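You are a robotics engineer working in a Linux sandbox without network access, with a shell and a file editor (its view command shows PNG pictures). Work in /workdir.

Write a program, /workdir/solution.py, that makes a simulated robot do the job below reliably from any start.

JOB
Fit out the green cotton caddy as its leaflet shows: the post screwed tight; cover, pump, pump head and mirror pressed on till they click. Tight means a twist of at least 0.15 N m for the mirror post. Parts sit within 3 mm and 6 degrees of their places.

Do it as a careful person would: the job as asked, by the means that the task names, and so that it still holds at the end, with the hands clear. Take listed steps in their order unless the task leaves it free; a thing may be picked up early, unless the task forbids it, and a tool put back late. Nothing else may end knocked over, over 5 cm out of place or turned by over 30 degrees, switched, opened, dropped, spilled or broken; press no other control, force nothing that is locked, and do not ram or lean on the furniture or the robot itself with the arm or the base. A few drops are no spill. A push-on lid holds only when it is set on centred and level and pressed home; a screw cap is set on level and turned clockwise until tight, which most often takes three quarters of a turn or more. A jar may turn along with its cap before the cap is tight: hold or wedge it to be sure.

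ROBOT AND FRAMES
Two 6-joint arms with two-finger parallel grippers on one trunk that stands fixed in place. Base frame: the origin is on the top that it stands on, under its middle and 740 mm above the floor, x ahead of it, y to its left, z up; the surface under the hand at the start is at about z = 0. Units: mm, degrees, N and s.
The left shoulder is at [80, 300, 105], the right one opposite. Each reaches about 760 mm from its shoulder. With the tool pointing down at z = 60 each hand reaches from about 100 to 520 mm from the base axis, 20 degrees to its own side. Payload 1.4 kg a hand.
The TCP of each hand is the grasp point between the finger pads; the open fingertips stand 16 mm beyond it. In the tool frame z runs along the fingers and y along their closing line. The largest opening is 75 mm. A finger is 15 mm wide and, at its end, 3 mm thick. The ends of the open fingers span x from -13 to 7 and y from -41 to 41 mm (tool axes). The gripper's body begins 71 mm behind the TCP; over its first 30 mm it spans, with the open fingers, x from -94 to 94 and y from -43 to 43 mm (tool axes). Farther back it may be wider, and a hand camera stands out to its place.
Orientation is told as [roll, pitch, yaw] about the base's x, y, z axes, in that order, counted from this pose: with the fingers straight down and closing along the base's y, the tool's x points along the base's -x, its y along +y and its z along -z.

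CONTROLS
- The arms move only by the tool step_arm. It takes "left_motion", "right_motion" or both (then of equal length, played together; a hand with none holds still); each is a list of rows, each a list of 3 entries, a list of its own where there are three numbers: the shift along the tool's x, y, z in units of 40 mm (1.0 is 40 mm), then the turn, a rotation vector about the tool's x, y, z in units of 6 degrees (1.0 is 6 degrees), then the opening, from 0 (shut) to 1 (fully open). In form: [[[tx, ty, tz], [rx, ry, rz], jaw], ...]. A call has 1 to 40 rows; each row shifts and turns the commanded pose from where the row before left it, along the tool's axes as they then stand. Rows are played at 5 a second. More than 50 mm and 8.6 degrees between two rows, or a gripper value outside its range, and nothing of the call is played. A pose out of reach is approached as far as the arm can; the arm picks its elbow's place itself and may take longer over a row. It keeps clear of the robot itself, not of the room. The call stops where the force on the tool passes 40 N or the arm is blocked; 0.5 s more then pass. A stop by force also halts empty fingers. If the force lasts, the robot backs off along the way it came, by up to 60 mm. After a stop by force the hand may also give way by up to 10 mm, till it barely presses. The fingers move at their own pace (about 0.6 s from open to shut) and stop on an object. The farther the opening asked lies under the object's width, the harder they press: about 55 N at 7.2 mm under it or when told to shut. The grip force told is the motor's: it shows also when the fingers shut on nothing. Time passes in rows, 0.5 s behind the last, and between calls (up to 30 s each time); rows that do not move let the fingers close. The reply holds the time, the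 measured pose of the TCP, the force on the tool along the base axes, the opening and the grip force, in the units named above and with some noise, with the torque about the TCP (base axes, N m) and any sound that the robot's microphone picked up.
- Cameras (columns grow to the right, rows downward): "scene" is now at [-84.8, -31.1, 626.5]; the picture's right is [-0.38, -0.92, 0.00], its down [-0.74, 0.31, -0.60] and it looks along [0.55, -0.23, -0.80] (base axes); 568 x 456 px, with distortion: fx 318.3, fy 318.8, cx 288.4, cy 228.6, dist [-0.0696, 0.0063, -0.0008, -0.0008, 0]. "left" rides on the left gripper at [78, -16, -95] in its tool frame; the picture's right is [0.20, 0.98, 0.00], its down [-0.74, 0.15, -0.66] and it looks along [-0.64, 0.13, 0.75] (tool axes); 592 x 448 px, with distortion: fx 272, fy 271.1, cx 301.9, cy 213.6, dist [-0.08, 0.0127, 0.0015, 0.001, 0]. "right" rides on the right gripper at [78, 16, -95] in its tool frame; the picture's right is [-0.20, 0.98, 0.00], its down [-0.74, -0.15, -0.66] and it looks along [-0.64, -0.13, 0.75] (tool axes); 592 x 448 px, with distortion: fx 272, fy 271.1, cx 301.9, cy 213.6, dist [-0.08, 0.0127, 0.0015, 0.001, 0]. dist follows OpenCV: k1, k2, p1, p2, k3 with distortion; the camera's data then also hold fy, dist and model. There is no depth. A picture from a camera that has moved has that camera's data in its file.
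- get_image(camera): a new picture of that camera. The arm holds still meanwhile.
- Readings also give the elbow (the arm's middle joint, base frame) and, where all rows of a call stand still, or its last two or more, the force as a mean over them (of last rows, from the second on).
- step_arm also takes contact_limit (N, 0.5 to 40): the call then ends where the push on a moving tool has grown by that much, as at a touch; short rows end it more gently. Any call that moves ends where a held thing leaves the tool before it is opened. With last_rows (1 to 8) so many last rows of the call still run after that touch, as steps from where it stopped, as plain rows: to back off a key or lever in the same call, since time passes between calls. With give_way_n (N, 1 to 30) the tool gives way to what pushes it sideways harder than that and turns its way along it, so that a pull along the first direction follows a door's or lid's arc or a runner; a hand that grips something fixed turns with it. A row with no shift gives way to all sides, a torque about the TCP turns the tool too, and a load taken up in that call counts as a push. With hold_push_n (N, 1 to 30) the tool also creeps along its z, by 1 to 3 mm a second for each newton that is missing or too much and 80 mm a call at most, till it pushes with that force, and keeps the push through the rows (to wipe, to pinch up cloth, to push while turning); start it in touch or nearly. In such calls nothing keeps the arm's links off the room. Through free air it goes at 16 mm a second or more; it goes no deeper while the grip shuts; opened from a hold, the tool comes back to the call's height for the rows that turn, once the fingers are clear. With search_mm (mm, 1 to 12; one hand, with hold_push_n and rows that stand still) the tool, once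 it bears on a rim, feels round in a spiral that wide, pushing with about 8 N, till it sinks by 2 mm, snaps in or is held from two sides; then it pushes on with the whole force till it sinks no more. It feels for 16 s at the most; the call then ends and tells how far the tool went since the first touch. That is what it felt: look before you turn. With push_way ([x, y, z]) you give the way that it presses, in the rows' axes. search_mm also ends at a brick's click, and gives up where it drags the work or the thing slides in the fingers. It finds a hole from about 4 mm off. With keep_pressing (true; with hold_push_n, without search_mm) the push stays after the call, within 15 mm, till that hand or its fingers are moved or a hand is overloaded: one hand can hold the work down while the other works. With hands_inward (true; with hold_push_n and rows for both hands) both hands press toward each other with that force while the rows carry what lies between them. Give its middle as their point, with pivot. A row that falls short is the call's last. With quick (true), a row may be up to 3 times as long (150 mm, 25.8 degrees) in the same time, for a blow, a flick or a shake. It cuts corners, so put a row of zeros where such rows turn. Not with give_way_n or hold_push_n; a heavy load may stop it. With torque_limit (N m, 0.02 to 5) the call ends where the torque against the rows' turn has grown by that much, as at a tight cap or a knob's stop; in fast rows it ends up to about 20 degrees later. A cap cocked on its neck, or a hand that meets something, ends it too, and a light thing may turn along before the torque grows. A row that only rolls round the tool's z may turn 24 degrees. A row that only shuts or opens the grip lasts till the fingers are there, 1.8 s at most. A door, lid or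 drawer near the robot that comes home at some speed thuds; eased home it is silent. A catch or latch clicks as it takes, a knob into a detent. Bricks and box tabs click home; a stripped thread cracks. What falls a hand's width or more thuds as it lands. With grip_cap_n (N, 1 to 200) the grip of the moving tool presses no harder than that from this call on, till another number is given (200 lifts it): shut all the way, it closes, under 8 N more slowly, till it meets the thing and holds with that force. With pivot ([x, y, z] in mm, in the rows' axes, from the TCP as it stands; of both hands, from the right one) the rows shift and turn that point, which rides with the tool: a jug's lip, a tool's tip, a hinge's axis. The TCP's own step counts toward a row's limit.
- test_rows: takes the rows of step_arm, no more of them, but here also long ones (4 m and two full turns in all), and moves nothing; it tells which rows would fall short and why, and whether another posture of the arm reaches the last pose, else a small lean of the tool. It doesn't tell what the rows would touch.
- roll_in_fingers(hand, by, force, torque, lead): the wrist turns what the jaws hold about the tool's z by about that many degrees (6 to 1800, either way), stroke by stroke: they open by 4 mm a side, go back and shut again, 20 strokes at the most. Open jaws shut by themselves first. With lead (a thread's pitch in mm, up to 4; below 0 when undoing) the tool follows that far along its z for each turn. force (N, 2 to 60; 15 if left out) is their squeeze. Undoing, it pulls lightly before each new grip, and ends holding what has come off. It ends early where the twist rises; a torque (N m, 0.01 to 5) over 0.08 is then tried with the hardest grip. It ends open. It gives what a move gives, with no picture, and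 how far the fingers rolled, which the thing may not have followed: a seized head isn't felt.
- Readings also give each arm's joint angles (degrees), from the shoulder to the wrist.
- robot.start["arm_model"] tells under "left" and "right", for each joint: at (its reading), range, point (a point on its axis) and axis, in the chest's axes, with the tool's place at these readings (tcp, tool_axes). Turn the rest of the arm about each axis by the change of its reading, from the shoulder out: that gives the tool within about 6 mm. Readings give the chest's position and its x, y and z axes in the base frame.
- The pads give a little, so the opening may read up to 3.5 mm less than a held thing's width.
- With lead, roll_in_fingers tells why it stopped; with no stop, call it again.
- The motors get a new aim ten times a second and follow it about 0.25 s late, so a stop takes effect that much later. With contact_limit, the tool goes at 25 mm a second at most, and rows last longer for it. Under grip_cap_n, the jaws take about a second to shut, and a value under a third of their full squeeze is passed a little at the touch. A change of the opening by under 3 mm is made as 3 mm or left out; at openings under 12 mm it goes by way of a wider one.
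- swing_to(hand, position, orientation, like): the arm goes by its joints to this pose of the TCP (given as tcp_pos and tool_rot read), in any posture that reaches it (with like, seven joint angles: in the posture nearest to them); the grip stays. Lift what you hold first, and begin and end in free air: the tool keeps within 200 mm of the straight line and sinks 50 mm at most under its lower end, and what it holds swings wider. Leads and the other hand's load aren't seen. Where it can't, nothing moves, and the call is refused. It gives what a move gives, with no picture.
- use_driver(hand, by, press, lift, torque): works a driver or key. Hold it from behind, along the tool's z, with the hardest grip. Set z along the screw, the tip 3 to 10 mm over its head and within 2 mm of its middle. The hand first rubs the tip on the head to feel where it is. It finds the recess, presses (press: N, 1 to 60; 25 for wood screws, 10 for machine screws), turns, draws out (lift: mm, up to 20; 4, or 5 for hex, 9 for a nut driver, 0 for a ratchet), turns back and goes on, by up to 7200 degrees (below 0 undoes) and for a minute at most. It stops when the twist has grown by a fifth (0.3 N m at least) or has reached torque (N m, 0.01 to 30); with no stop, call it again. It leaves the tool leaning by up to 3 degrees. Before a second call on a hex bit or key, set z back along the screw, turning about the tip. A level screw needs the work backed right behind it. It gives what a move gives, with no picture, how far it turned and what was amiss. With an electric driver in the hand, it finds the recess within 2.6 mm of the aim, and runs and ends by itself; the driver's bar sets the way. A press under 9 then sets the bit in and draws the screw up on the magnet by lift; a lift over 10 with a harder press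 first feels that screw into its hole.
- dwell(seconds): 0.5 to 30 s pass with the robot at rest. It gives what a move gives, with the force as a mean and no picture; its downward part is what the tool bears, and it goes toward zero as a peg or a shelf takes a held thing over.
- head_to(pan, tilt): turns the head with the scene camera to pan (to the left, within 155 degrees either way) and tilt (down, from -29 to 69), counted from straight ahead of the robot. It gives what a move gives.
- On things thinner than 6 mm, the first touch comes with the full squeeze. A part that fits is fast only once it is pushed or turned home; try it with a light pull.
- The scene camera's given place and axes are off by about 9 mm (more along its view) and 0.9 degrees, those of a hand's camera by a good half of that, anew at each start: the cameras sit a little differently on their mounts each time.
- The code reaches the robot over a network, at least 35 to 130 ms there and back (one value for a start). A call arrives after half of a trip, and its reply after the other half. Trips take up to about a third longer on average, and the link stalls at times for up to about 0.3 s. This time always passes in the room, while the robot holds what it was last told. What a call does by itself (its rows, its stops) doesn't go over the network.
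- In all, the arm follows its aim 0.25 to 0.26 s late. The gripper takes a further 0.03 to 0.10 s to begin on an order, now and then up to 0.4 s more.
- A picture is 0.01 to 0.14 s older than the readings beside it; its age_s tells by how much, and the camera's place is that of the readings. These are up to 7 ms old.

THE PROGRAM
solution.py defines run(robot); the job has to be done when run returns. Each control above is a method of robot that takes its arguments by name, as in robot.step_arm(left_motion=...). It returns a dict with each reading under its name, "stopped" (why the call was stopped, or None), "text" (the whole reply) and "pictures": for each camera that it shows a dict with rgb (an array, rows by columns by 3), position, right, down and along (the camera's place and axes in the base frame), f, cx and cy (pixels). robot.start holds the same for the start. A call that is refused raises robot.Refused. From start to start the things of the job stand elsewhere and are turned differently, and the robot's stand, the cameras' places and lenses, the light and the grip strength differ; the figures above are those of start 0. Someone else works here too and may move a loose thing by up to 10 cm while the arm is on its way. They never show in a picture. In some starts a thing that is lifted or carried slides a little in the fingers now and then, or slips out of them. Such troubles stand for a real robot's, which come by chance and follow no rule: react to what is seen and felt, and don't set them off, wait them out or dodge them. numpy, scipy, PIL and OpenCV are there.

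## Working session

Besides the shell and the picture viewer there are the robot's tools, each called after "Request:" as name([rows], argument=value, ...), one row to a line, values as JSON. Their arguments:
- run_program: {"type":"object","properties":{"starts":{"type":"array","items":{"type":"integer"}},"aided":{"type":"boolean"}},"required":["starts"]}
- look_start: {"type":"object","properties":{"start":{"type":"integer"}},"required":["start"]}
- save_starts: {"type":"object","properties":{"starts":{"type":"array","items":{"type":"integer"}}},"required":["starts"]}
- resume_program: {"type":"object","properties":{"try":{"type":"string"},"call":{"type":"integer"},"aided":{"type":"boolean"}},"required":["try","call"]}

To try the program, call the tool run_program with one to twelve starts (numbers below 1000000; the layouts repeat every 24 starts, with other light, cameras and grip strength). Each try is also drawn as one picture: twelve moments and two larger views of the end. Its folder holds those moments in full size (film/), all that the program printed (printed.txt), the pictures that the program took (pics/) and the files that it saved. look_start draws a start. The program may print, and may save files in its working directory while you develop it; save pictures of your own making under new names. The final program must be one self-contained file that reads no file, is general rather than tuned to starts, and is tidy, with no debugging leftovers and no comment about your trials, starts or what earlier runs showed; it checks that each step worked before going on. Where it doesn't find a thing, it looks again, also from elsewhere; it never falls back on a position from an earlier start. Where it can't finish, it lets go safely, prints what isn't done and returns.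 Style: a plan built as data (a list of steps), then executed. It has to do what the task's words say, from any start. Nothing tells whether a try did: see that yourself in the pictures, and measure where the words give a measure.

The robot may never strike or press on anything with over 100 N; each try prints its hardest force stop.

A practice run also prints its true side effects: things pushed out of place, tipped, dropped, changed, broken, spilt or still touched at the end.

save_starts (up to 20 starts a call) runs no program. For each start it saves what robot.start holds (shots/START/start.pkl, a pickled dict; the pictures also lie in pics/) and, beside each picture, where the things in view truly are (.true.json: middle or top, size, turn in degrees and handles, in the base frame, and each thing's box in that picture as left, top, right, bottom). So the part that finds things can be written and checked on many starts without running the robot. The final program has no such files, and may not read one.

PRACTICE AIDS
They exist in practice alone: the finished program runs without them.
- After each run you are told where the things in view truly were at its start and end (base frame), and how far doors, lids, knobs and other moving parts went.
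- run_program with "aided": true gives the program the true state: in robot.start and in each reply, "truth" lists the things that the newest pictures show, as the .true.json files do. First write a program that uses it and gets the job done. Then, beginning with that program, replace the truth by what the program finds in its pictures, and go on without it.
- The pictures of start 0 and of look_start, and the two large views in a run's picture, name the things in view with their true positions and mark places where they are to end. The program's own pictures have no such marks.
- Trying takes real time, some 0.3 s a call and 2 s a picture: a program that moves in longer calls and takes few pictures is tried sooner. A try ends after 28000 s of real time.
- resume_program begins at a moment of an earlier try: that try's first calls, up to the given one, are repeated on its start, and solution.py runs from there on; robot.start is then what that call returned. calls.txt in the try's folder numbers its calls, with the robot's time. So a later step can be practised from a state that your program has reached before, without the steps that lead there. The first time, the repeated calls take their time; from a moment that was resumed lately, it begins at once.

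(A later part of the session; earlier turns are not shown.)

```bash
cd /workdir; cat src/25_things.py; cat src/30_pictures.py
```

```text
def spatula_shape():
    cuts = [(z, half, 2, .5, 0, 0) for z, half in ((0, 6.2), (60, 6.2), (68.3, 8.9), (81.4, 8.9), (87.7, 4.9))]
    return Shape(*[Solid(a, b, 'orange', rims=(a is cuts[0], b is cuts[-1])) for a, b in zip(cuts, cuts[1:])])


SMOOTH = (False, False)
DISC = pose((0, 0, 48)) @ spin(0, 90)
SHAPES = {
    'caddy': Shape(block(0, 17.1, 135, 42.9, 'green', 13),
                   drum(4.2, 17.1, 29.8, 'green', at=(-97, 0), bore=True),
                   drum(4.2, 17.1, 27.8, 'green', at=(-28, 0), bore=True),
                   block(4.2, 17.1, 20.9, 20.9, 'green', at=(34, 0), bore=True),
                   drum(4.2, 17.1, 6.2, 'green', at=(79, -28.2), bore=True, rims=(False, True)),
                   block(4.2, 17.1, 7, 2.4, 'green', at=(114, -28.2), bore=True, rims=(False, True)),
                   drum(17.1, 31, 2.5, 'brass', at=(99, 13))),
    'rack': Shape(block(0, 43.5, 104, 23, 'wood', 1)),
    'dish': Shape(drum(0, 12.3, 25.7, 'pink'), drum(2.5, 12.3, 23, 'pink', bore=True)),
    'post': Shape(drum(0, 12.2, 11.9, 'brass'), drum(12.2, 69.3, 4.8, 'brass'), drum(69.3, 87, 10.7, 'brass'),
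                  drum(87, 96, 2.8, 'brass')),
    'bottle': Shape(block(0, 57, 19.6, 19.6, 'amber', 1.5), drum(57, 68.3, 10.4, 'amber'),
                    drum(57, 68.3, 5.6, 'amber', bore=True, rims=(False, True))),
    'pot': Shape(drum(0, 29.5, 26.8, 'wood'), drum(29.5, 39, 24.3, 'wood'), drum(3, 39, 21.4, 'wood', bore=True)),
    'tube': Shape(drum(0, 77.5, 28.8, 'clear')),
    'pads': Shape(drum(0, 29, 25, 'cotton')),
    'bundle': Shape(drum(0, 19, 18.5, 'cotton', rims=(True, False)), drum(19, 52.5, 20.2, 'blue'),
                    drum(52.5, 71.5, 18.5, 'cotton', rims=(False, True))),
    'pump': Shape(drum(0, 40, 2, 'white'), drum(40, 54.2, 14.5, 'white'), drum(54.2, 60.2, 6.2, 'white'),
                  drum(60.2, 68.5, 3.8, 'white')),
    'cover': Shape(drum(0, 53.3, 26.8, 'clear')),
    'head': Shape(drum(0, 12.4, 9, 'black'), drum(12.4, 20.6, 16.8, 'black')),
    'lid': Shape(drum(0, 7, 25, 'wood'), drum(7, 12.5, 28.8, 'wood'), drum(12.5, 27.2, 8.7, 'wood')),
    'spatula': spatula_shape(),
    'brush': Shape(drum(0, 62, 5.6, 'purple'), drum(62, 77, 6.5, 'brass'),
                   drum(77, 95.7, 6.8, 'tan', 11.6, rims=SMOOTH), drum(95.7, 101.4, 11.6, 'tan', 10.7, rims=SMOOTH),
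                   drum(101.4, 107, 10.7, 'tan', 3.9, rims=SMOOTH)),
    'mirror': Shape(drum(0, 17, 6.8, 'black', rims=(True, False)), drum(-4.7, 4.7, 31.6, 'black', frame=DISC),
                    drum(-5.2, 5.2, 28.7, 'glass', frame=DISC)),
    'leaflet': Shape(block(0, 303, 1.5, 211, 'white', frame=spin(1, 33))),
    'cup': Shape(drum(0, 50, 22, 'teal')),
    # the room that a hand and its wrist need to turn the post
    'swing': Shape(drum(125, 300, 105, 'black'), drum(190, 330, 80, 'black', at=(55, 0))),
}


# ---------------------------------------------------------------- pictures

TABLE = np.float32([131, 107, 78])
# The ranges of log brightness, log red / green and log blue / green, where the table has the colour TABLE.
PAINTS = {
    'green': ((3.7, 5.3), (-.45, -.18), (-.28, -.06)),
    'pink': ((4.2, 5.4), (.22, .48), (-.07, .12)),
    'brass': ((3.5, 5.0), (.2, .55), (-2.2, -.58)),
    'amber': ((3.5, 4.9), (.38, .75), (-1.3, -.36)),
    'orange': ((3.8, 5.0), (.38, .75), (-1.3, -.44)),
    'wood': ((3.6, 5.3), (.17, .33), (-.65, -.38)),
    'clear': ((4.4, 5.4), (-.06, .11), (-.15, .1)),
    'cotton': ((4.7, 6.0), (-.05, .05), (-.05, .07)),
    'white': ((4.6, 6.0), (-.05, .06), (-.07, .07)),
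    'blue': ((4.1, 5.1), (-.5, -.15), (.08, .35)),
    'purple': ((3.7, 4.7), (.22, .6), (.1, .8)),
    'tan': ((4.1, 5.0), (.13, .26), (-.19, -.06)),
    'black': ((2.5, 4.15), (-.1, .1), (-.14, .15)),
    'teal': ((3.3, 5.0), (-2.5, -.6), (-.15, .2)),
    'table': ((3.6, 5.2), (.14, .27), (-.42, -.22)),
}
OPPONENT = np.float32([[.3, .59, .11], [.9, -.9, 0], [.35, .35, -.7]]).T
Edges = namedtuple('Edges', 'points pixels normals outline paints')
# A match: the pose; the shares of the edges that are found, of the faces that have their colour and of those that
# show the bare table instead; the number of the edge points in sight, and their share.
Match = namedtuple('Match', 'pose edges colour bare seen share')


def sample(image, pixels):
    """The image's values at these pixels; zero outside it."""
    flat = pixels.reshape(-1, 2).astype(np.float32)
    padded = np.vstack([flat, np.zeros((512 - len(flat) % 512, 2), np.float32)]).reshape(-1, 512, 2)
    values = cv2.remap(image, padded, None, cv2.INTER_LINEAR).reshape((-1,) + image.shape[2:])
    return values[:len(flat)].reshape(pixels.shape[:-1] + image.shape[2:])


def blur(image, sigma):
    return cv2.GaussianBlur(image, (0, 0), sigma)


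class Picture:
    """A picture, the pose of its camera and the solids in the way: the robot's own, and all that are known."""

    def __init__(self, data, camera, usual_gain=None):
        self.data, self.camera, self.maps = data, camera, {}
        self.own = self.blockers = np.zeros((0, 26, 4))
        self.rgb = blur(data['rgb'].astype(np.float32), .6)
        self.gain = self.table_gain(usual_gain)
        self.rgb *= self.gain
        self.tone = self.rgb @ OPPONENT
        logs = np.log(blur(self.rgb, .6) + 6)
        self.hue = np.dstack([logs.mean(2), logs[..., 0] - logs[..., 1], logs[..., 2] - logs[..., 1]])
        gx, gy = (cv2.Sobel(self.tone, -1, k, 1 - k, scale=1 / 8) for k in (1, 0))
        xx, xy, yy = (gx * gx).sum(2), (gx * gy).sum(2), (gy * gy).sum(2)
        self.lines = np.dstack([xx - yy, 2 * xy]) / (blur(xx + yy, 1.2) * 1.5 + 9)[..., None]

    def table_gain(self, usual):
        """The gains that give the table top its known colour; the usual ones where too little of it shows."""
        spots = np.mgrid[140:500:6, -400:240:6, 0:1].reshape(3, -1).T
        colours = sample(self.rgb, self.project(spots)) + 1
        red, green, blue = colours.T
        wooden = (red > .95 * green) & (red > 1.25 * blue) & (red < 1.7 * green) & (green < 1.9 * blue)
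        if wooden.sum() >= 500:
            return TABLE / np.median(colours[wooden], 0)
        if usual is None:
            raise Trouble('the table is not in the picture')
        return usual

    def project(self, points, frame=np.eye(4)):
        seen = moved(inv(self.camera) @ frame, points)
        x, y = np.moveaxis(seen[..., :2] / np.maximum(seen[..., 2:], 1), -1, 0)
        k1, k2, p1, p2 = self.data['dist'][:4]
        r2 = np.minimum(x * x + y * y, 3)
        scale = 1 + k1 * r2 + k2 * r2 * r2
        u = x * scale + 2 * p1 * x * y + p2 * (r2 + 2 * x * x)
        v = y * scale + 2 * p2 * x * y + p1 * (r2 + 2 * y * y)
        return np.stack([self.data['f'] * u + self.data['cx'], self.data['fy'] * v + self.data['cy']], -1)

    def eye(self, frame):
        return moved(inv(frame), self.camera[:3, 3])

    def covers(self, points, frame):
        """Which points of a thing at this pose are in the picture."""
        pixels, ahead = self.project(points, frame), moved(inv(self.camera) @ frame, points)[:, 2] > 20
        return ahead & ((pixels > 4) & (pixels < np.array(self.rgb.shape[1::-1]) - 5)).all(1)

    def unblocked(self, points, frame):
        return self.covers(points, frame) & ~hidden(moved(frame, points), self.camera[:3, 3], self.blockers)

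    def edges(self, shape, frame, spacing=4):
        """The edges that a shape at this pose would show, about this many pixels apart."""
        eye = self.eye(frame)
        rows, owners = shape.edges(eye, max(1.5, spacing * norm(eye - [0, 0, shape.height / 2]) / self.data['f']))
        points = rows[:, :3]
        across = unit(np.cross(rows[:, 3:6], points - eye))
        across *= np.sign((across * rows[:, 6:9]).sum(1, keepdims=True))
        pixels = self.project(points, frame)
        normals = unit(self.project(points + .1 * rows[:, 3:6], frame) - pixels)[:, ::-1] * [1, -1]
        normals *= np.sign(((self.project(points + .1 * across, frame) - pixels) * normals).sum(1, keepdims=True))
        return Edges(points, pixels, normals, rows[:, 9] > 0, shape.paints[owners])

    def faces(self, shape, frame):
        """Points of the painted faces that a shape at this pose would show, and their paints."""
        points, owners = shape.faces(self.eye(frame))
        painted = np.isin(shape.paints[owners], list(PAINTS))
        return points[painted], shape.paints[owners][painted]

    def map(self, name, sigma=0):
        """The directions of the edges ('lines') or how well each pixel fits a paint, blurred by sigma."""
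        if (name, sigma) not in self.maps:
            if sigma:
                image = blur(self.map(name), sigma)
            elif name == 'lines':
                image = self.lines
            else:
                low, high = np.float32(PAINTS[name]).T
                off = np.maximum(0, np.maximum(low - self.hue, self.hue - high)) / np.float32([.15, .03, .035])
                image = np.exp(-.5 * (off * off).sum(2))
            self.maps[name, sigma] = image
        return self.maps[name, sigma]

    def painted(self, pixels, paints, sigma=0):
        """How well these pixels fit their paints; the last axis but one runs over the paints."""
        values = np.zeros(pixels.shape[:-1])
        for paint in set(paints) & set(PAINTS):
            values[..., paints == paint] = sample(self.map(paint, sigma), pixels[..., paints == paint, :])
        return values

    def score(self, edges, edge_pixels, face_pixels, paints, sigma):
        """How well the picture shows a thing whose edges and faces fall on these pixels; both may be stacks."""
        nx, ny = edges.normals.T
        lines = (sample(self.map('lines', sigma), edge_pixels) * np.c_[nx * nx - ny * ny, 2 * nx * ny]).sum(-1)
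        outside = (edge_pixels + (2 + sigma) * edges.normals)[..., edges.outline, :]
        colour = mean(self.painted(face_pixels, paints, sigma / 2))
        spill = mean(self.painted(outside, edges.paints[edges.outline], sigma / 2))
        return (1 + sigma / 2) * mean(lines) + .7 * (colour - .7 * spill)

    def peaks(self, edges, reach):
        """Where each edge point's normal crosses edges of the picture: their offsets and strengths."""
        offsets = np.arange(-reach - 1, reach + 1.1, .5)
        line = edges.pixels + offsets[:, None, None] * edges.normals
        tone = sum(sample(self.tone, line + k * edges.normals[:, ::-1] * [1, -1]) for k in (-1.2, 0, 1.2)) / 3
        slope = norm(tone[2:] - tone[:-2], axis=2)
        before, here, after = slope[:-2], slope[1:-1], slope[2:]
        place = offsets[2:-2, None] + .25 * (before - after) / np.minimum(before - 2 * here + after, -1e-6)
        strength = (here >= before) & (here > after)
        strength = strength * here ** 2 / (here ** 2 + 9 + .05 * slope.max(0) ** 2)
        inside = self.painted(line[2:-2] - 2 * edges.normals, edges.paints)
        plain = ~edges.outline | (edges.paints == 'clear')
        return np.clip(place, -50, 50), strength * np.where(plain, 1, .35 + .65 * inside)


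def mean(values):
    return values.sum(-1) / max(1, values.shape[-1])


class Fit:
    """Fits the pose of a shape to a picture, starting from a guess with this spread (shifts, then turns).

    The spread counts along the axes and about the origin of the pose 'about'.
    """

    def __init__(self, picture, shape, guess, spread, about=None):
        self.picture, self.shape = picture, shape
        self.about = guess if about is None else about
        self.local = inv(self.about) @ guess
        self.basis = np.diag(spread)[np.flatnonzero(spread)]
        self.state = np.zeros(len(self.basis))

    def pose(self, change=0):
        return self.about @ untwist((self.state + change) @ self.basis) @ self.local

    def shown(self, points):
        return self.picture.unblocked(points, self.pose()) & (moved(self.pose(), points)[:, 2] > -1)

    def edges(self, spacing):
        """The edges in sight, and their share of those turned to the camera."""
        edges = self.picture.edges(self.shape, self.pose(), spacing)
        shown = self.shown(edges.points)
        return Edges(*(column[shown] for column in edges)), mean(shown)

    def faces(self):
        points, paints = self.picture.faces(self.shape, self.pose())
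        shown = self.shown(points)
        return points[shown], paints[shown]

    def motion(self, points):
        """The points' pixels, and how they move with each number of the state."""
        pixels = self.picture.project(points, self.pose())
        return pixels, np.array([self.picture.project(points, self.pose(change)) - pixels
                                 for change in np.eye(len(self.state)) * .01]) * 100

    def search(self):
        """Tries many poses in a narrowing cloud."""
        random, count = np.random.default_rng(0), len(self.state)
        cloud = np.eye(count)
        for width, sigma in ((1.2, 3), (.6, 2), (.3, 1.3), (.15, 1)):
            changes = random.multivariate_normal(np.zeros(count), cloud * width ** 2, 300 * count)
            changes[0] = 0
            (edges, _), (points, paints) = self.edges(7), self.faces()
            step = 1 + len(points) // 80
            pixels = [at + np.tensordot(changes, motion, 1)
                      for at, motion in (self.motion(edges.points), self.motion(points[::step]))]
            score = self.picture.score(edges, *pixels, paints[::step], sigma)
            best = changes[np.argsort(.02 * ((self.state + changes) ** 2).sum(1) - score)[:8 * count]]
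            self.state = self.state + best[0]
            cloud = (best - best[0]).T @ (best - best[0]) / len(best) / width ** 2 * 4 + .01 * np.eye(count)

    def refine(self, sigmas):
        """Draws the shape's edges on to those of the picture; gives how well each one is met, and the share seen."""
        edges, share = self.edges(3)
        place, strength = self.picture.peaks(edges, 5)
        rates, change = (self.motion(edges.points)[1] * edges.normals).sum(2), np.zeros(len(self.state))
        for sigma in sigmas:
            pull = strength * np.exp(-.5 * ((place - change @ rates) / sigma) ** 2)
            total = (pull.sum(0) + .15) * max(1, place.shape[1] / 50)
            stiffness = (rates * pull.sum(0) / total) @ rates.T + np.eye(len(change))
            change = np.linalg.solve(stiffness, rates @ ((pull * place).sum(0) / total) - self.state)
        self.state = self.state + change
        return (strength * np.exp(-.5 * ((place - change @ rates) / .9) ** 2)).max(0), share

    def match(self):
        self.search()
        self.refine((2, 1.5, 1.2))
        (met, share), (points, paints) = self.refine((1, .8, .6, .6)), self.faces()
        pixels = self.picture.project(points, self.pose())
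        return Match(self.pose(), mean(met), mean(self.picture.painted(pixels, paints)),
                     mean(sample(self.picture.map('table'), pixels)), len(met), share)
```

```bash
cd /workdir; cat src/40_arms.py src/50_room.py
```

```text
# ---------------------------------------------------------------- arms

DOWN = spin(1, 180)
FRICTION = np.array([.3, .65, -.5, .33, .42, .33])     # the dead band of each joint, signed as it is shaken
STIFFNESS = np.array([1.4, 1.4, 1.4, .175, .175, .175])  # N m per degree
SAG = np.array([0, .04, 0, .3, .9, .2])                # degrees per N m that the encoders miss
SETTLE = (3.6, -3.1, 2.7, -2.3, 1.9, -1.6, 1.4, -1.2, 1, -.8, .5, 0)
GENTLE = (2, -1.8, 1.6, -1.4, 1.2, -1, .8, -.5, 0)
# The usual size and spread of an arm's errors: joint zeros, its foot's pose and its camera's pose.
USUAL_ERRORS = np.r_[0, 0, 0, 1.5, 0, 0, 0, 0, -4, .15, -.8, 0, np.zeros(6)]
ERROR_SPREAD = np.r_[1, .5, .5, 2.5, 2, 2.5, 15, 15, 2.5, .25, .35, 1, 4, 4, 6, .35, .35, .35]


HAND_CORNERS = np.array([(x, y * side, z, 1) for side in (-1, 0, 1) for x, y, z in
                         ((7, 40, 16), (-13, 40, 16), (-94, 45, -60), (-94, 45, -130), (98, 34, -80), (98, 34, -125))])


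def tool_pose(place, yaw, tilt=0, roll=0):
    """The tool pointing down, then tilted away from its camera, rolled sideways and turned by yaw."""
    return pose(place) @ spin(2, yaw) @ spin(0, roll) @ spin(1, -tilt) @ DOWN


def camera_pose(data):
    left, _, right = np.linalg.svd(np.array([data['right'], data['down'], data['along']]).T)
    return pose(data['position'], left @ right)


class Arm:
    """One arm. Poses are true ones, as far as it is calibrated, unless they are called nominal."""

    def __init__(self, robot, side):
        self.robot, self.side, self.reply, self.opening = robot, side, robot.start, 75
        model, self.used = robot.start['arm_model'][side], [0, 1, 3, 4, 5, 6]
        points, axes, self.limits, at = (np.array(model[key])[self.used] for key in ('point', 'axis', 'range', 'at'))
        centre = points[5] + axes[5] * ((points[4] - points[5]) @ axes[5])
        links = np.diff(np.vstack([points[1:4], centre]), axis=0)
        self.foot = pose(np.r_[points[0, :2], points[1, 2]] + robot.start['chest position'])
        self.lengths = np.r_[norm(points[1, :2] - points[0, :2]), norm(links, axis=1)]
        self.bend = np.degrees(np.arccos(unit(links[0]) @ unit(links[1]))) - at[2]
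        self.limits[2, 0] = 15 - self.bend
        self.flange = pose(np.array(model['tool_axes']) @ (model['tcp'] - centre))
        self.signs = np.where([1, 0, 0, 0, 1, 1], np.sign(axes[0, 2]), 1)
        self.lose_aim()
        self.mounts = [twist(inv(self.aim) @ camera_pose(robot.start['pictures'][side]))]
        self.mount = self.camera_in_hand = untwist(self.mounts[0])
        self.errors, self.clicked, self.gains = USUAL_ERRORS.copy(), False, []

    # ---- kinematics

    def chain(self, joints):
        """The nominal frames of the shoulder, the elbow, the two bends of the wrist and the tool."""
        q, (out, upper, fore, drop) = np.moveaxis(joints, -1, 0), self.lengths
        shoulder = self.foot @ spin(2, q[0]) @ pose((out, 0, 0)) @ spin(1, q[1])
        elbow = shoulder @ pose((0, 0, upper)) @ spin(1, q[2] + self.bend)
        wrist = elbow @ pose((0, 0, fore)) @ spin(1, q[3] - self.bend)
        side = wrist @ pose((0, 0, drop)) @ spin(0, q[4] - 90)
        return shoulder, elbow, wrist, side, side @ spin(2, q[5]) @ self.flange

    def solve(self, nominal):
        """The joint angles for a nominal pose of the tool; not numbers where it is out of reach."""
        (out, upper, fore, drop), centre = self.lengths, inv(self.foot) @ nominal @ inv(self.flange)
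        swing = np.degrees(np.arctan2(centre[..., 1, 3], centre[..., 0, 3]))
        m = spin(2, -swing) @ centre
        pitch = np.arctan2(m[..., 0, 2], m[..., 2, 2]) % (2 * np.pi)
        x, z = m[..., 0, 3] - out - drop * np.sin(pitch), m[..., 2, 3] - drop * np.cos(pitch)
        cosine = (x * x + z * z - upper ** 2 - fore ** 2) / (2 * upper * fore)
        elbow = np.arccos(np.where(abs(cosine) < 1, cosine, np.nan))
        shoulder = np.arctan2(x, z) - np.arctan2(fore * np.sin(elbow), upper + fore * np.cos(elbow))
        angles = [np.radians(swing), shoulder, elbow, pitch - shoulder - elbow,
                  np.arccos(m[..., 1, 2]), np.arctan2(m[..., 1, 0], m[..., 1, 1])]
        return np.degrees(np.stack(angles, -1)) + [0, 0, -self.bend, self.bend, 0, 0]

    def torques(self, joints, point, force):
        """The joint torques (N m) of a force on the hand at this point."""
        shoulder, elbow, wrist, side, tool = self.chain(joints)
        hinges = ((self.foot + 0 * tool, 2), (shoulder, 1), (elbow, 1), (wrist, 1), (side, 0), (side, 2))
        return np.stack([(np.cross(point - frame[..., :3, 3], force) * frame[..., :3, axis]).sum(-1)
                         for frame, axis in hinges], -1) / 1000

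    def sag(self, joints):
        frames = self.chain(joints)
        at = [frame[..., :3, 3] for frame in frames[:4]] + [(frames[4] @ [-40, 0, -85, 1])[..., :3]]
        masses = (((at[0] + at[1]) / 2, 1.4), ((at[1] + at[2]) / 2, 1), ((at[2] + at[3]) / 2, .45), (at[3], .4),
                  (at[4], .7))
        return SAG * sum(self.torques(joints, point, [0, 0, -9.81 * mass]) * (np.arange(6) <= link + 1)
                         for link, (point, mass) in enumerate(masses))

    def foot_error(self, errors):
        return self.foot @ untwist(errors[6:12]) @ inv(self.foot)

    def camera_at(self, joints, errors=None):
        errors = self.errors if errors is None else errors
        nominal = self.chain(joints + errors[:6] + self.sag(joints))[-1]
        return self.foot_error(errors) @ nominal @ self.mount @ untwist(errors[12:])

    def tool_at(self, joints):
        return self.camera_at(joints) @ inv(self.camera_in_hand)

    def joints_for(self, tool):
        camera = inv(self.foot_error(self.errors)) @ tool @ self.camera_in_hand
        joints = self.solve(camera @ inv(self.mount @ untwist(self.errors[12:]))) - self.errors[:6]
        return joints - self.sag(joints)

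    def bearing(self, frame):
        """The heading from the arm's foot to a pose."""
        offset = (frame - self.foot)[:3, 3]
        return np.degrees(np.arctan2(offset[1], offset[0]))

    def margin(self, joints):
        """How many degrees the joints are from their limits; below zero where the pose cannot be had."""
        room = np.minimum(joints - self.limits[:, 0], self.limits[:, 1] - joints).min(-1)
        shoulder, *_, tool = self.chain(joints)
        for link, length, radius in ((self.foot, (-105, 0), 60), (shoulder, (0, 260), 36)):
            corners = np.swapaxes(inv(np.nan_to_num(link) + 1e-9 * np.eye(4)) @ tool @ HAND_CORNERS.T, -1, -2)[..., :3]
            corners[..., 2] -= np.clip(corners[..., 2], *length)
            room = np.minimum(room, (norm(corners, axis=-1).min(-1) - radius) / 3)
        return np.nan_to_num(room, nan=-99)

    def calibrate(self, pictures, seen, caddy):
        """Fits the arm's errors to pictures of the caddy and its poses in their cameras; gives each one's misfit."""
        self.mount = untwist(np.mean(self.mounts, 0))
        joints = self.solve(np.array([camera_pose(data) for data in pictures]) @ inv(self.mount))

        def misfits(scaled):
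            cameras = self.camera_at(joints, USUAL_ERRORS + scaled * ERROR_SPREAD)
            return twist(inv(caddy) @ cameras @ np.array(seen)) * [1, 1, 1, 2, 3, 3]

        def residuals(scaled):
            off = misfits(scaled) / .5
            return np.r_[(off / (1 + (off ** 2).mean(1, keepdims=True) / 9) ** .25).ravel(), scaled]

        best = least_squares(residuals, (self.errors - USUAL_ERRORS) / ERROR_SPREAD, max_nfev=15).x
        self.errors = USUAL_ERRORS + best * ERROR_SPREAD
        self.camera_in_hand = self.mount @ untwist(self.errors[12:])
        return norm(misfits(best), axis=1)

    # ---- readings

    def reading(self, name):
        return np.array(self.reply[self.side + '_' + name])

    def listen(self, reply):
        self.clicked |= 'heard: snap' in reply['text']
        return reply

    def joints(self):
        turn = Rotation.from_euler('xyz', self.reading('tool_rot'), degrees=True).as_matrix()
        middle = np.array([0, 0, 0, 0, 90, 0])
        angles = middle + self.signs * (self.reading('joint angles')[self.used] - middle)
        return (self.solve(pose(self.reading('tcp_pos'), turn) @ DOWN) + angles) / 2

    def tool(self):
        return self.tool_at(self.joints())

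    def planes(self):
        """The arm's links as they stand, to mind what they hide in a picture."""
        (shoulder, elbow, wrist, side, tool), (_, upper, fore, _) = self.chain(self.joints()), self.lengths
        links = ((self.foot, -105, 25, 50), (shoulder, 0, upper + 35, 40), (elbow, 0, fore, 35), (wrist, 0, 90, 35),
                 (side @ spin(1, -90), 0, 90, 35), (tool @ pose((-44, 0, 0)), -150, -60, 55),
                 (tool @ self.camera_in_hand, -30, 10, 25))
        return np.array([drum(z0, z1, radius, 'black', frame=frame).planes for frame, z0, z1, radius in links])

    def look(self):
        """A picture of the hand's camera, with the tool's pose that goes with it."""
        data = self.listen(self.robot.get_image(camera=self.side))['pictures'][self.side]
        joints = self.solve(camera_pose(data) @ inv(self.mount))
        picture = Picture(data, self.camera_at(joints), np.median(self.gains, 0) if self.gains else None)
        self.gains.append(picture.gain)
        picture.tool = self.tool_at(joints)
        picture.own = hand_shape(float(self.reading('width'))).planes @ inv(picture.tool)
        return picture

    # ---- motion

    def rows(self, path):
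        """The rows that lead the aim through these joint angles, and where it then is."""
        rows, aim = [], self.aim
        for goal in self.chain(np.array(path))[-1]:
            for step in between(aim, goal, 48, 8.4):
                shift = twist(inv(aim) @ step)
                rows.append([list(shift[:3] / 40), list(shift[3:] / 6), self.opening / 75])
                aim = step
        return rows, aim

    def clears_robot(self, joints):
        """Whether the robot lets the hand, with open fingers, come this near to its own body."""
        shift = twist(inv(self.aim) @ self.chain(joints)[-1])
        reply = self.robot.test_rows(**{self.side + '_motion': [[list(shift[:3] / 40), list(shift[3:] / 6), 1]]})
        return 'no clear posture' not in reply['text'] or 'the other arm' in reply['text']

    def send(self, rows, **options):
        self.reply = self.listen(self.robot.step_arm(**{self.side + '_motion': rows}, **options))
        return self.reply

    def play(self, path, extra=0):
        """Plays a path of joint angles, with the aim led by extra."""
        if not np.isfinite(path).all():
            raise Trouble('a pose is out of the %s hand\'s reach' % self.side)
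        rows, self.aim = self.rows(path + extra)
        self.target = path[-1]
        for first in range(0, len(rows), 40):
            reply = self.send(rows[first:first + 40])
            if reply['stopped'] or 'out of reach' in reply['text']:
                self.lose_aim()
                raise Trouble('the %s arm was stopped on its way' % self.side)

    def lose_aim(self):
        self.target = self.joints()
        self.aim, self.aim_known = self.chain(self.target)[-1], False

    def line(self, goal, step=20):
        """The joint angles on the straight way to a pose of the tool."""
        return self.joints_for(np.array(between(self.tool_at(self.target), goal, step)))

    def bends(self, joints, point, force=(0, 0, -1)):
        """How far the aim must lead the joints for the hand to exert this force through this point."""
        return self.torques(joints + self.errors[:6], moved(inv(self.foot_error(self.errors)), point), force) / STIFFNESS

    def follow(self, path, extra=0):
        """Plays a path closely, leading each joint by its friction."""
        lead, leads = np.zeros(6), []
        for change in np.diff(np.vstack([self.joints(), path]), axis=0):
            lead = np.clip(lead + 4 * change * abs(FRICTION), -.9 * abs(FRICTION), .9 * abs(FRICTION))
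            leads.append(lead)
        self.play(path, extra + np.array(leads))

    def slide(self, goal, step=6):
        self.follow(self.line(goal, step))

    def push(self, point, forces):
        """Stays where it is and presses down through this point with one force after the other."""
        path = np.tile(self.target, (len(forces), 1))
        shakes = np.r_[np.resize([.8, -.8], len(forces) - 1), 0]
        self.play(path, np.outer(forces, self.bends(self.target, point)) + np.outer(shakes, FRICTION))

    def shake(self, goal, shakes=GENTLE):
        """Goes to a pose and ends with a dying shake, which works off the joints' friction."""
        path = self.line(goal)
        self.play(np.vstack([path[:-1], np.tile(path[-1], (len(shakes), 1))]),
                  np.outer(np.r_[np.zeros(len(path) - 1), shakes], FRICTION))

    def settle(self, goal, shakes=SETTLE, within=.7):
        """Comes to rest at a pose in free air; what it then misses the pose by tells where the robot's aim is."""
        for _ in range(3):
            self.shake(goal, shakes)
            off = twist(inv(goal) @ self.tool())
            share, self.aim_known = .5 if self.aim_known and norm(off[:3]) < 2 else 1, True
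            if norm(off[:3]) < within and norm(off[3:]) < .5:
                return
            self.aim = self.chain(self.target + share * (self.joints() - self.target))[-1]

    def grip(self, opening, force=200):
        """Moves the fingers and gives the width at which they stop."""
        self.opening = min(75, opening)
        self.send([[[0, 0, 0], [0, 0, 0], self.opening / 75]] * 3, grip_cap_n=force)
        return float(self.reading('width'))

    def shut(self, force):
        """Shuts the fingers, which takes a while when their force is capped."""
        self.grip(0, force)
        return self.grip(0, force)


# ---------------------------------------------------------------- the room

FAR = 60


def kind(name):
    return name.split()[0]


def body_points(side):
    """Points on the gripper's body and on its camera, in the tool's frame."""
    lens = (80, 16 if side == 'right' else -16)
    solids = (block(-135, -58, 50, 45, 'black', at=(-43, 0)), block(-135, -104, 45, 25, 'black', at=(50, 0)),
              block(-116, -78, 19, 19, 'black', 8, lens))
    return np.vstack([np.vstack([s.skin(9)[:, :3], s.ring(1, 6)[0]]) for s in solids])


BODIES = {side: body_points(side) for side in ('left', 'right')}
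FINGERS = np.vstack([hand_shape(1).hull[::2], [[x, y, 16] for x in (-6, 0, 6.7) for y in (-3.5, -.5, .5, 3.5)]])


def hand_points(arm, opening):
    fingers = FINGERS + np.sign(FINGERS) * [0, (opening - 1) / 2, 0]
    return np.vstack([fingers[::-1], BODIES[arm.side][::2]])


class Room:
    """Where the things are believed to be, and how an arm gets about among them."""

    def __init__(self, poses=(), **more):
        self.poses = dict(poses, **more)

    def blockers(self, without=()):
        return np.vstack([np.zeros((0, 26, 4))] + [SHAPES[kind(name)].opaque @ inv(frame)
                                                   for name, frame in self.poses.items() if name not in without])

    def distances(self, points, without=()):
        """How far each point is from the nearest thing, up to FAR."""
        points = np.c_[points, np.ones(len(points))]
        result = np.full(len(points), float(FAR))
        for name, frame in self.poses.items():
            if name not in without:
                shape, local = SHAPES[kind(name)], points @ inv(frame).T
                near = (norm(local[:, :2], axis=1) < shape.radius + FAR) & (local[:, 2] < shape.height + FAR)
                for planes in shape.planes:
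                    result[near] = np.minimum(result[near], (local[near] @ planes.T).max(1, initial=-FAR))
        return result

    def clearance(self, arm, joints, points, without=()):
        """The least room round these points of the tool's frame, and round the arm, over a path of joint angles."""
        if arm.margin(joints).min() < 1.5:
            return -FAR
        tools, (_, elbow, wrist, side, _) = arm.tool_at(joints), arm.chain(joints)
        hand = (points @ tools[:, :3, :3].transpose(0, 2, 1) + tools[:, None, :3, 3]).reshape(-1, 3)
        links = [elbow + k * (wrist - elbow) for k in np.linspace(0, 1, 7)] + [side, side @ pose((-55, 0, 0))]
        links = np.vstack(links)[:, :3, 3]
        return min(self.distances(hand, without).min(), 2 * (self.distances(links, without).min() - 40))

    def route(self, arm, goal, load, wanted):
        """The legs of a way to a pose of the tool, with the wanted room round it: up, across and down.

        An empty hand goes high over everything; a load, given by its points, is kept low.
        """
        ends = np.array([arm.target, arm.joints_for(goal)])
        if arm.margin(ends[1]) < 0:
            raise Trouble('a pose is out of the %s hand\'s reach' % arm.side)
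        points = np.vstack([hand_points(arm, float(arm.reading('width')))] + [load] * (load is not None))
        rooms = [self.clearance(arm, end[None], points) for end in ends]
        best, levels = (-FAR, None), arm.tool_at(ends)[:, 2, 3]
        wish = max(130, levels[1]) if load is None else 0
        for height in sorted(np.arange(levels.min(), 300, 15), key=lambda h: max(h - wish, 2 * (wish - h))):
            up, down = (self.ascent(arm, end, height) for end in ends)
            if up is None or down is None:
                continue
            upright = min(wanted + 2 + self.clearance(arm, leg, points) - min(6, end)
                          for leg, end in zip((up, down), rooms))
            for pull in (0, 15):
                across = self.sweep(arm, up[-1], down[-1], pull)
                floor = min((points @ tool[2, :3]).min() + tool[2, 3] for tool in arm.tool_at(across))
                room = min(self.clearance(arm, across, points), floor + 4, upright)
                if room > best[0]:
                    best = (room, [leg for leg in (up[1:], across[1:], down[-2::-1]) if len(leg)])
                if room >= wanted:
                    return best[1]
        if best[0] < 6:
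            raise Trouble('there is no free way for the %s hand' % arm.side)
        return best[1]

    @staticmethod
    def ascent(arm, joints, height):
        """Joint angles that take the tool up to this height; it tilts outward where the arm needs that."""
        path, start, tilt = [joints], arm.tool_at(joints), 0
        outward = unit(start[:3, 3] - arm.foot[:3, 3])
        axis = unit(np.cross(outward, [0, 0, 1]))
        for lift in np.linspace(0, height - start[2, 3], 2 + max(0, int((height - start[2, 3]) / 20)))[1:]:
            while lift > 0:
                joints = arm.joints_for(pose(start[:3, 3] + [0, 0, lift], axis * tilt) @ pose(turn=start[:3, :3]))
                if arm.margin(joints) >= 2.5:
                    path.append(joints)
                    break
                tilt += 2
                if tilt > 30:
                    return None

    @staticmethod
    def sweep(arm, start, end, pull):
        """Joint angles from start to end; pull draws the arm in and up on the way."""
        ends = arm.tool_at(np.array([start, end]))
        count = 2 + int(max(norm(ends[1, :3, 3] - ends[0, :3, 3]) / 25, abs(end - start).max() / 6))
        share = np.linspace(0, 1, count)[:, None]
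        return start + share * (end - start) + np.sin(np.pi * share) * [0, -pull, .6 * pull, 0, 0, 0]
```

```bash
cd /workdir; cat src/55_choice.py src/58_search.py src/60_setup.py
```

```text
# ---------------------------------------------------------------- choosing a grasp

Choice = namedtuple('Choice', 'cost arm grasp release')
SPARE = 12      # how much wider than a part the fingers open
TILTS = (10, 5, 15, 0, 20, 25, 30, 35)
PRESSER = Grip(0, 0, 16, 20)        # the shut fingers, pressing with their tips


def best_turn(room, arm, grip, leaning, frame, lift, spare, without, swing=0):
    """The cheapest way to have the hand on a part at this pose, and lift it: the cost and the tool's pose there.

    leaning holds the tool's tilt and roll, spare the extra opening and swing the turn wished, from straight outward.
    """
    wished = arm.bearing(frame) - heading(frame) + swing
    turns = wished - swing + np.arange(-105, 106, 15) if grip.turns is None else grip.turns
    points, options = hand_points(arm, grip.width + spare), [(np.inf, None)]
    for turn in sorted(turns, key=lambda turn: abs(wrap(turn - wished))):
        cost = (wrap(turn - wished) / 60) ** 2
        if cost < min(option[0] for option in options):
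            tool = frame @ tool_pose((0, 0, grip.height), turn, *leaning) @ pose((0, 0, -grip.depth))
            joints = arm.joints_for(np.array([raised(tool, height) for height in np.linspace(0, lift, 3)]))
            margin = arm.margin(joints).min()
            if margin > 2.5:
                wide = room.clearance(arm, joints, points[len(FINGERS):], without) / 2
                gap = min(wide, room.clearance(arm, joints, points[:len(FINGERS)], without))
                near = apart(tool, arm.foot) < 240 or apart(tool, np.eye(4)) < 260
                if gap > .3 and (not near or arm.clears_robot(arm.joints_for(raised(tool, -4)))):
                    options.append((cost + max(0, 12 / (gap + 1) - 1) + max(0, 7 - margin) / 4, tool))
    return min(options, key=lambda option: option[0])


def lift_from(frame):
    """How far a part at this pose is lifted before it is carried."""
    return max(20, RACK_TOP + 12 - frame[2, 3]) if frame[2, 3] > 2 else 20


def choose(room, arms, step, seat, attempt=0):
    """The arm and the tool's poses in the part's frame for taking a step's part and setting it on the seat, or None.

    Later attempts prefer other grasps.
    """
    name, screwed = step.part, step.finish == 'screw'
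    grip, frame, random, choices = GRIPS[kind(name)], room.poses[name], np.random.default_rng(attempt), []
    entry = 14 if step.finish == 'slide' else step.rims[0]
    seat = raised(seat, step.rims[0] - entry)
    for roll, arm, tilt in product(grip.rolls, arms, (0,) if screwed else TILTS):
        reach = max(apart(frame, arm.foot), apart(seat, arm.foot))
        cost = abs(tilt - 8) / 12 + abs(roll) / 10 + reach / 200 + min(attempt, 2) * random.random()
        if cost < min([choice.cost for choice in choices], default=np.inf):
            taking, grasp = best_turn(room, arm, grip, (tilt, roll), frame, lift_from(frame) + 5, SPARE, [name])
            if grasp is not None:
                setting, release = best_turn(room, arm, grip, (tilt, roll), seat, entry + 14, 7, [name], 75 * screwed)
                if release is not None:
                    choices.append(Choice(cost + taking + setting, arm, inv(frame) @ grasp, inv(seat) @ release))
    return min(choices, key=lambda choice: choice.cost, default=None)


def choose_press(room, arm, other, post):
    """The tool's pose for pressing on the floor of the caddy's far well, clear of the other hand on the post."""
    spot = room.poses['caddy'] @ pose((-100, 0, 4))
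    room = Room(room.poses, swing=pose(post, (0, 0, other.bearing(pose(post)))))
    options = [(cost + (30 - tilt) / 10, tool) for tilt in range(30, 0, -5)
               for cost, tool in [best_turn(room, arm, PRESSER, (tilt, 0), spot, 30, 0, ['caddy'])]]
    return min(options, key=lambda option: option[0])[1], room


def choose_pinch(room, arms, fitted, goal):
    """The arm, the grip and the tool's pose in the caddy's frame for dragging it to the goal by a wall, or None."""
    caddy, options = room.poses['caddy'], []
    wells = [(step.seat[0], WELLS[step.part]) for step in PLAN if step.part in WELLS and step.part not in fitted]
    for arm, (x, inner), side, turn, tilt in product(arms, wells, (1, -1), (0, 180), TILTS[::2]):
        grip, wall = Grip(CADDY_SIDE - inner, 16, 8, 30, (turn,)), pose((x, side * (CADDY_SIDE + inner) / 2, 0))
        costs, tools = zip(*[best_turn(room, arm, grip, (tilt, 0), frame @ wall, 30, SPARE, ['caddy'])
                             for frame in (caddy, goal)])
        if np.isfinite(costs).all():
            options.append((sum(costs) + abs(x) / 50 + tilt / 20, (arm, grip, inv(caddy) @ tools[0])))
    return min(options, key=lambda option: option[0], default=(0, None))[1]




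# ---------------------------------------------------------------- finding things

WORK_AREA = (100, 620, -520, 360)
LOOSE = [step.part for step in PLAN if step.part not in RACK_SEATS] + ['cup']
Sighting = namedtuple('Sighting', 'merit pose')


def sightings(picture, shape, turns=(0,), step=4, count=6):
    """The likeliest upright poses of a shape on the table, best first."""
    (x0, x1, y0, y1), size = WORK_AREA, 20 * step
    tile = np.mgrid[-10:10, -10:10, 0:1].reshape(3, -1).T * step + [step / 2, step / 2, 0]
    rows = []
    for x, y, turn in product(np.arange(x0, x1, size) + size / 2, np.arange(y0, y1, size) + size / 2, turns):
        middle, frame = pose((x, y, 0)), spin(2, turn)
        if not picture.covers(tile[::19], middle).any():
            continue
        edges = picture.edges(shape, middle @ frame, 5 + shape.radius / 20)
        points, paints = picture.faces(shape, middle @ frame)
        skip = 1 + len(points) // 40
        pixels = [picture.project(moved(frame, p) + tile[:, None], middle) for p in (edges.points, points[::skip])]
        score = picture.score(edges, *pixels, paints[::skip], step / 4)
        rows.append(np.c_[score, tile[:, :2] + [x, y], np.full(len(tile), turn)])
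    rows, found = np.vstack(rows), []
    for _ in range(count):
        score, x, y, turn = rows[np.argmax(rows[:, 0])]
        rows = rows[norm(rows[:, 1:3] - [x, y], axis=1) > 20]
        spread = [.8 * step, .8 * step, 0, 0, 0, np.ptp(turns) / len(turns) / 2]
        match = Fit(picture, shape, pose((x, y, 0), (0, 0, turn)), spread).match()
        if match.seen > 15 and match.share > .3:
            found.append(Sighting(score + match.edges, match.pose))
    return sorted(found, key=lambda sighting: -sighting.merit)


def sight_caddy(picture, shape):
    """The caddy's pose from the green patch that it makes on the table, or None."""
    x0, x1, y0, y1 = WORK_AREA
    spots = np.moveaxis(np.mgrid[x0 - 40:x1 - 100:2, y0:y1:2, 17:18], 0, -1)[:, :, 0]
    green = (sample(picture.map('green', 1), picture.project(spots)) > .5).astype(np.uint8)
    count, labels, stats, _ = cv2.connectedComponentsWithStats(cv2.morphologyEx(green, cv2.MORPH_CLOSE, np.ones((7, 7))))
    if count < 2:
        return None
    patch = spots[labels == 1 + np.argmax(stats[1:, cv2.CC_STAT_AREA])][:, :2]
    middle, (wide, high), angle = cv2.minAreaRect(patch.astype(np.float32))
    fits = [Fit(picture, shape, pose((*middle, 0), (0, 0, angle + 90 * (wide < high) + turn)),
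                [6, 6, 8, .5, .5, 2]).match() for turn in (0, 180)]
    best = max(fits, key=lambda match: match.edges)
    return best.pose if best.edges > .45 and best.colour > .6 else None


def sight_loose(picture, room, names, ruled_out):
    """The poses of these loose things, as far as they show, such that no two share a place.

    The room holds the things already found; ruled_out tells which poses a closer look has shown to be wrong.
    """
    places, offers = [], {}
    for sort in sorted(set(map(kind, names))):
        for merit, frame in sightings(picture, SHAPES[sort], (0, 30, 60) if sort == 'bottle' else (0,)):
            free = room.distances(moved(frame, SHAPES[sort].hull[::3])).min() > -4
            if free and not ruled_out(sort, frame):
                if not any(apart(frame, place) < 30 for place in places):
                    places.append(frame)
                number = np.argmin([apart(frame, place) for place in places])
                offers.setdefault((sort, number), Sighting(merit, frame))
    merits = np.array([[offers.get((kind(name), number), [0])[0] for number in range(len(places))] for name in names])
    pairs = zip(*linear_sum_assignment(np.maximum(merits, 1.25), maximize=True))
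    return {names[k]: offers[kind(names[k]), number].pose for k, number in pairs if merits[k, number] > 1.25}
# ---------------------------------------------------------------- getting ready

PARKS = {'left': tool_pose((195, 490, 220), 50, 25), 'right': tool_pose((195, -490, 220), -50, 25)}
HEAD_VIEWS = ((-10, 52), (12, 58), (-28, 55))
LOOKOUTS = {side: [tool_pose((220, 190 * sign, 185), -10 * sign, 12), tool_pose((330, 230 * sign, 185), -95 * sign, 16)]
            for side, sign in (('left', 1), ('right', -1))}


def caddy_views(arm, room, count):
    """Varied joint angles at which the hand's camera sees the whole caddy, in an order that is short to go through."""
    caddy, random = room.poses['caddy'], np.random.default_rng(1)
    points = hand_points(arm, 75)[::2]
    places = random.uniform([150, -220, 120], [460, 220, 200], (6000, 3)) + [0, caddy[1, 3], 0]
    offsets = places - arm.foot[:3, 3]
    roll, tilt, yaw = random.uniform([-18, 0, -95], [18, 38, 95], (len(places), 3)).T
    tools = (pose(places) @ spin(2, np.degrees(np.arctan2(offsets[:, 1], offsets[:, 0]))) @ spin(0, roll)
             @ spin(1, -tilt) @ spin(2, yaw) @ DOWN)
    joints = arm.joints_for(tools)
    ends = inv(tools @ arm.camera_in_hand) @ caddy @ np.array([[-120, 0, 17, 1], [120, 0, 17, 1]]).T
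    x, y = ends[:, 0] / ends[:, 2], ends[:, 1] / ends[:, 2]
    good = ((ends[:, 2] > 50) & (norm(ends[:, :3], axis=1) < 400) & (abs(x) < .95) & (y > -.7) & (y < .1)).all(1)
    joints = joints[good & (arm.margin(joints) > 6) & (joints[:, 2] > 45) & (norm(offsets[:, :2], axis=1) > 200)][:150]
    joints = np.array([q for q in joints if room.clearance(arm, q[None], points) > 38])
    if len(joints) < count:
        raise Trouble('the %s hand has no view of the caddy' % arm.side)
    chosen, weights = [joints[np.argmin(norm(joints - np.median(joints, 0), axis=1))]], [1, 1, 1, 1, 1.5, .5]
    while len(chosen) < count:
        chosen.append(joints[np.argmax(norm((joints[:, None] - chosen) * weights, axis=2).min(1))])
    tour = [chosen.pop(0)]
    while chosen:
        tour.append(chosen.pop(int(np.argmin(abs(chosen - tour[-1]).max(1)))))
    return tour
```

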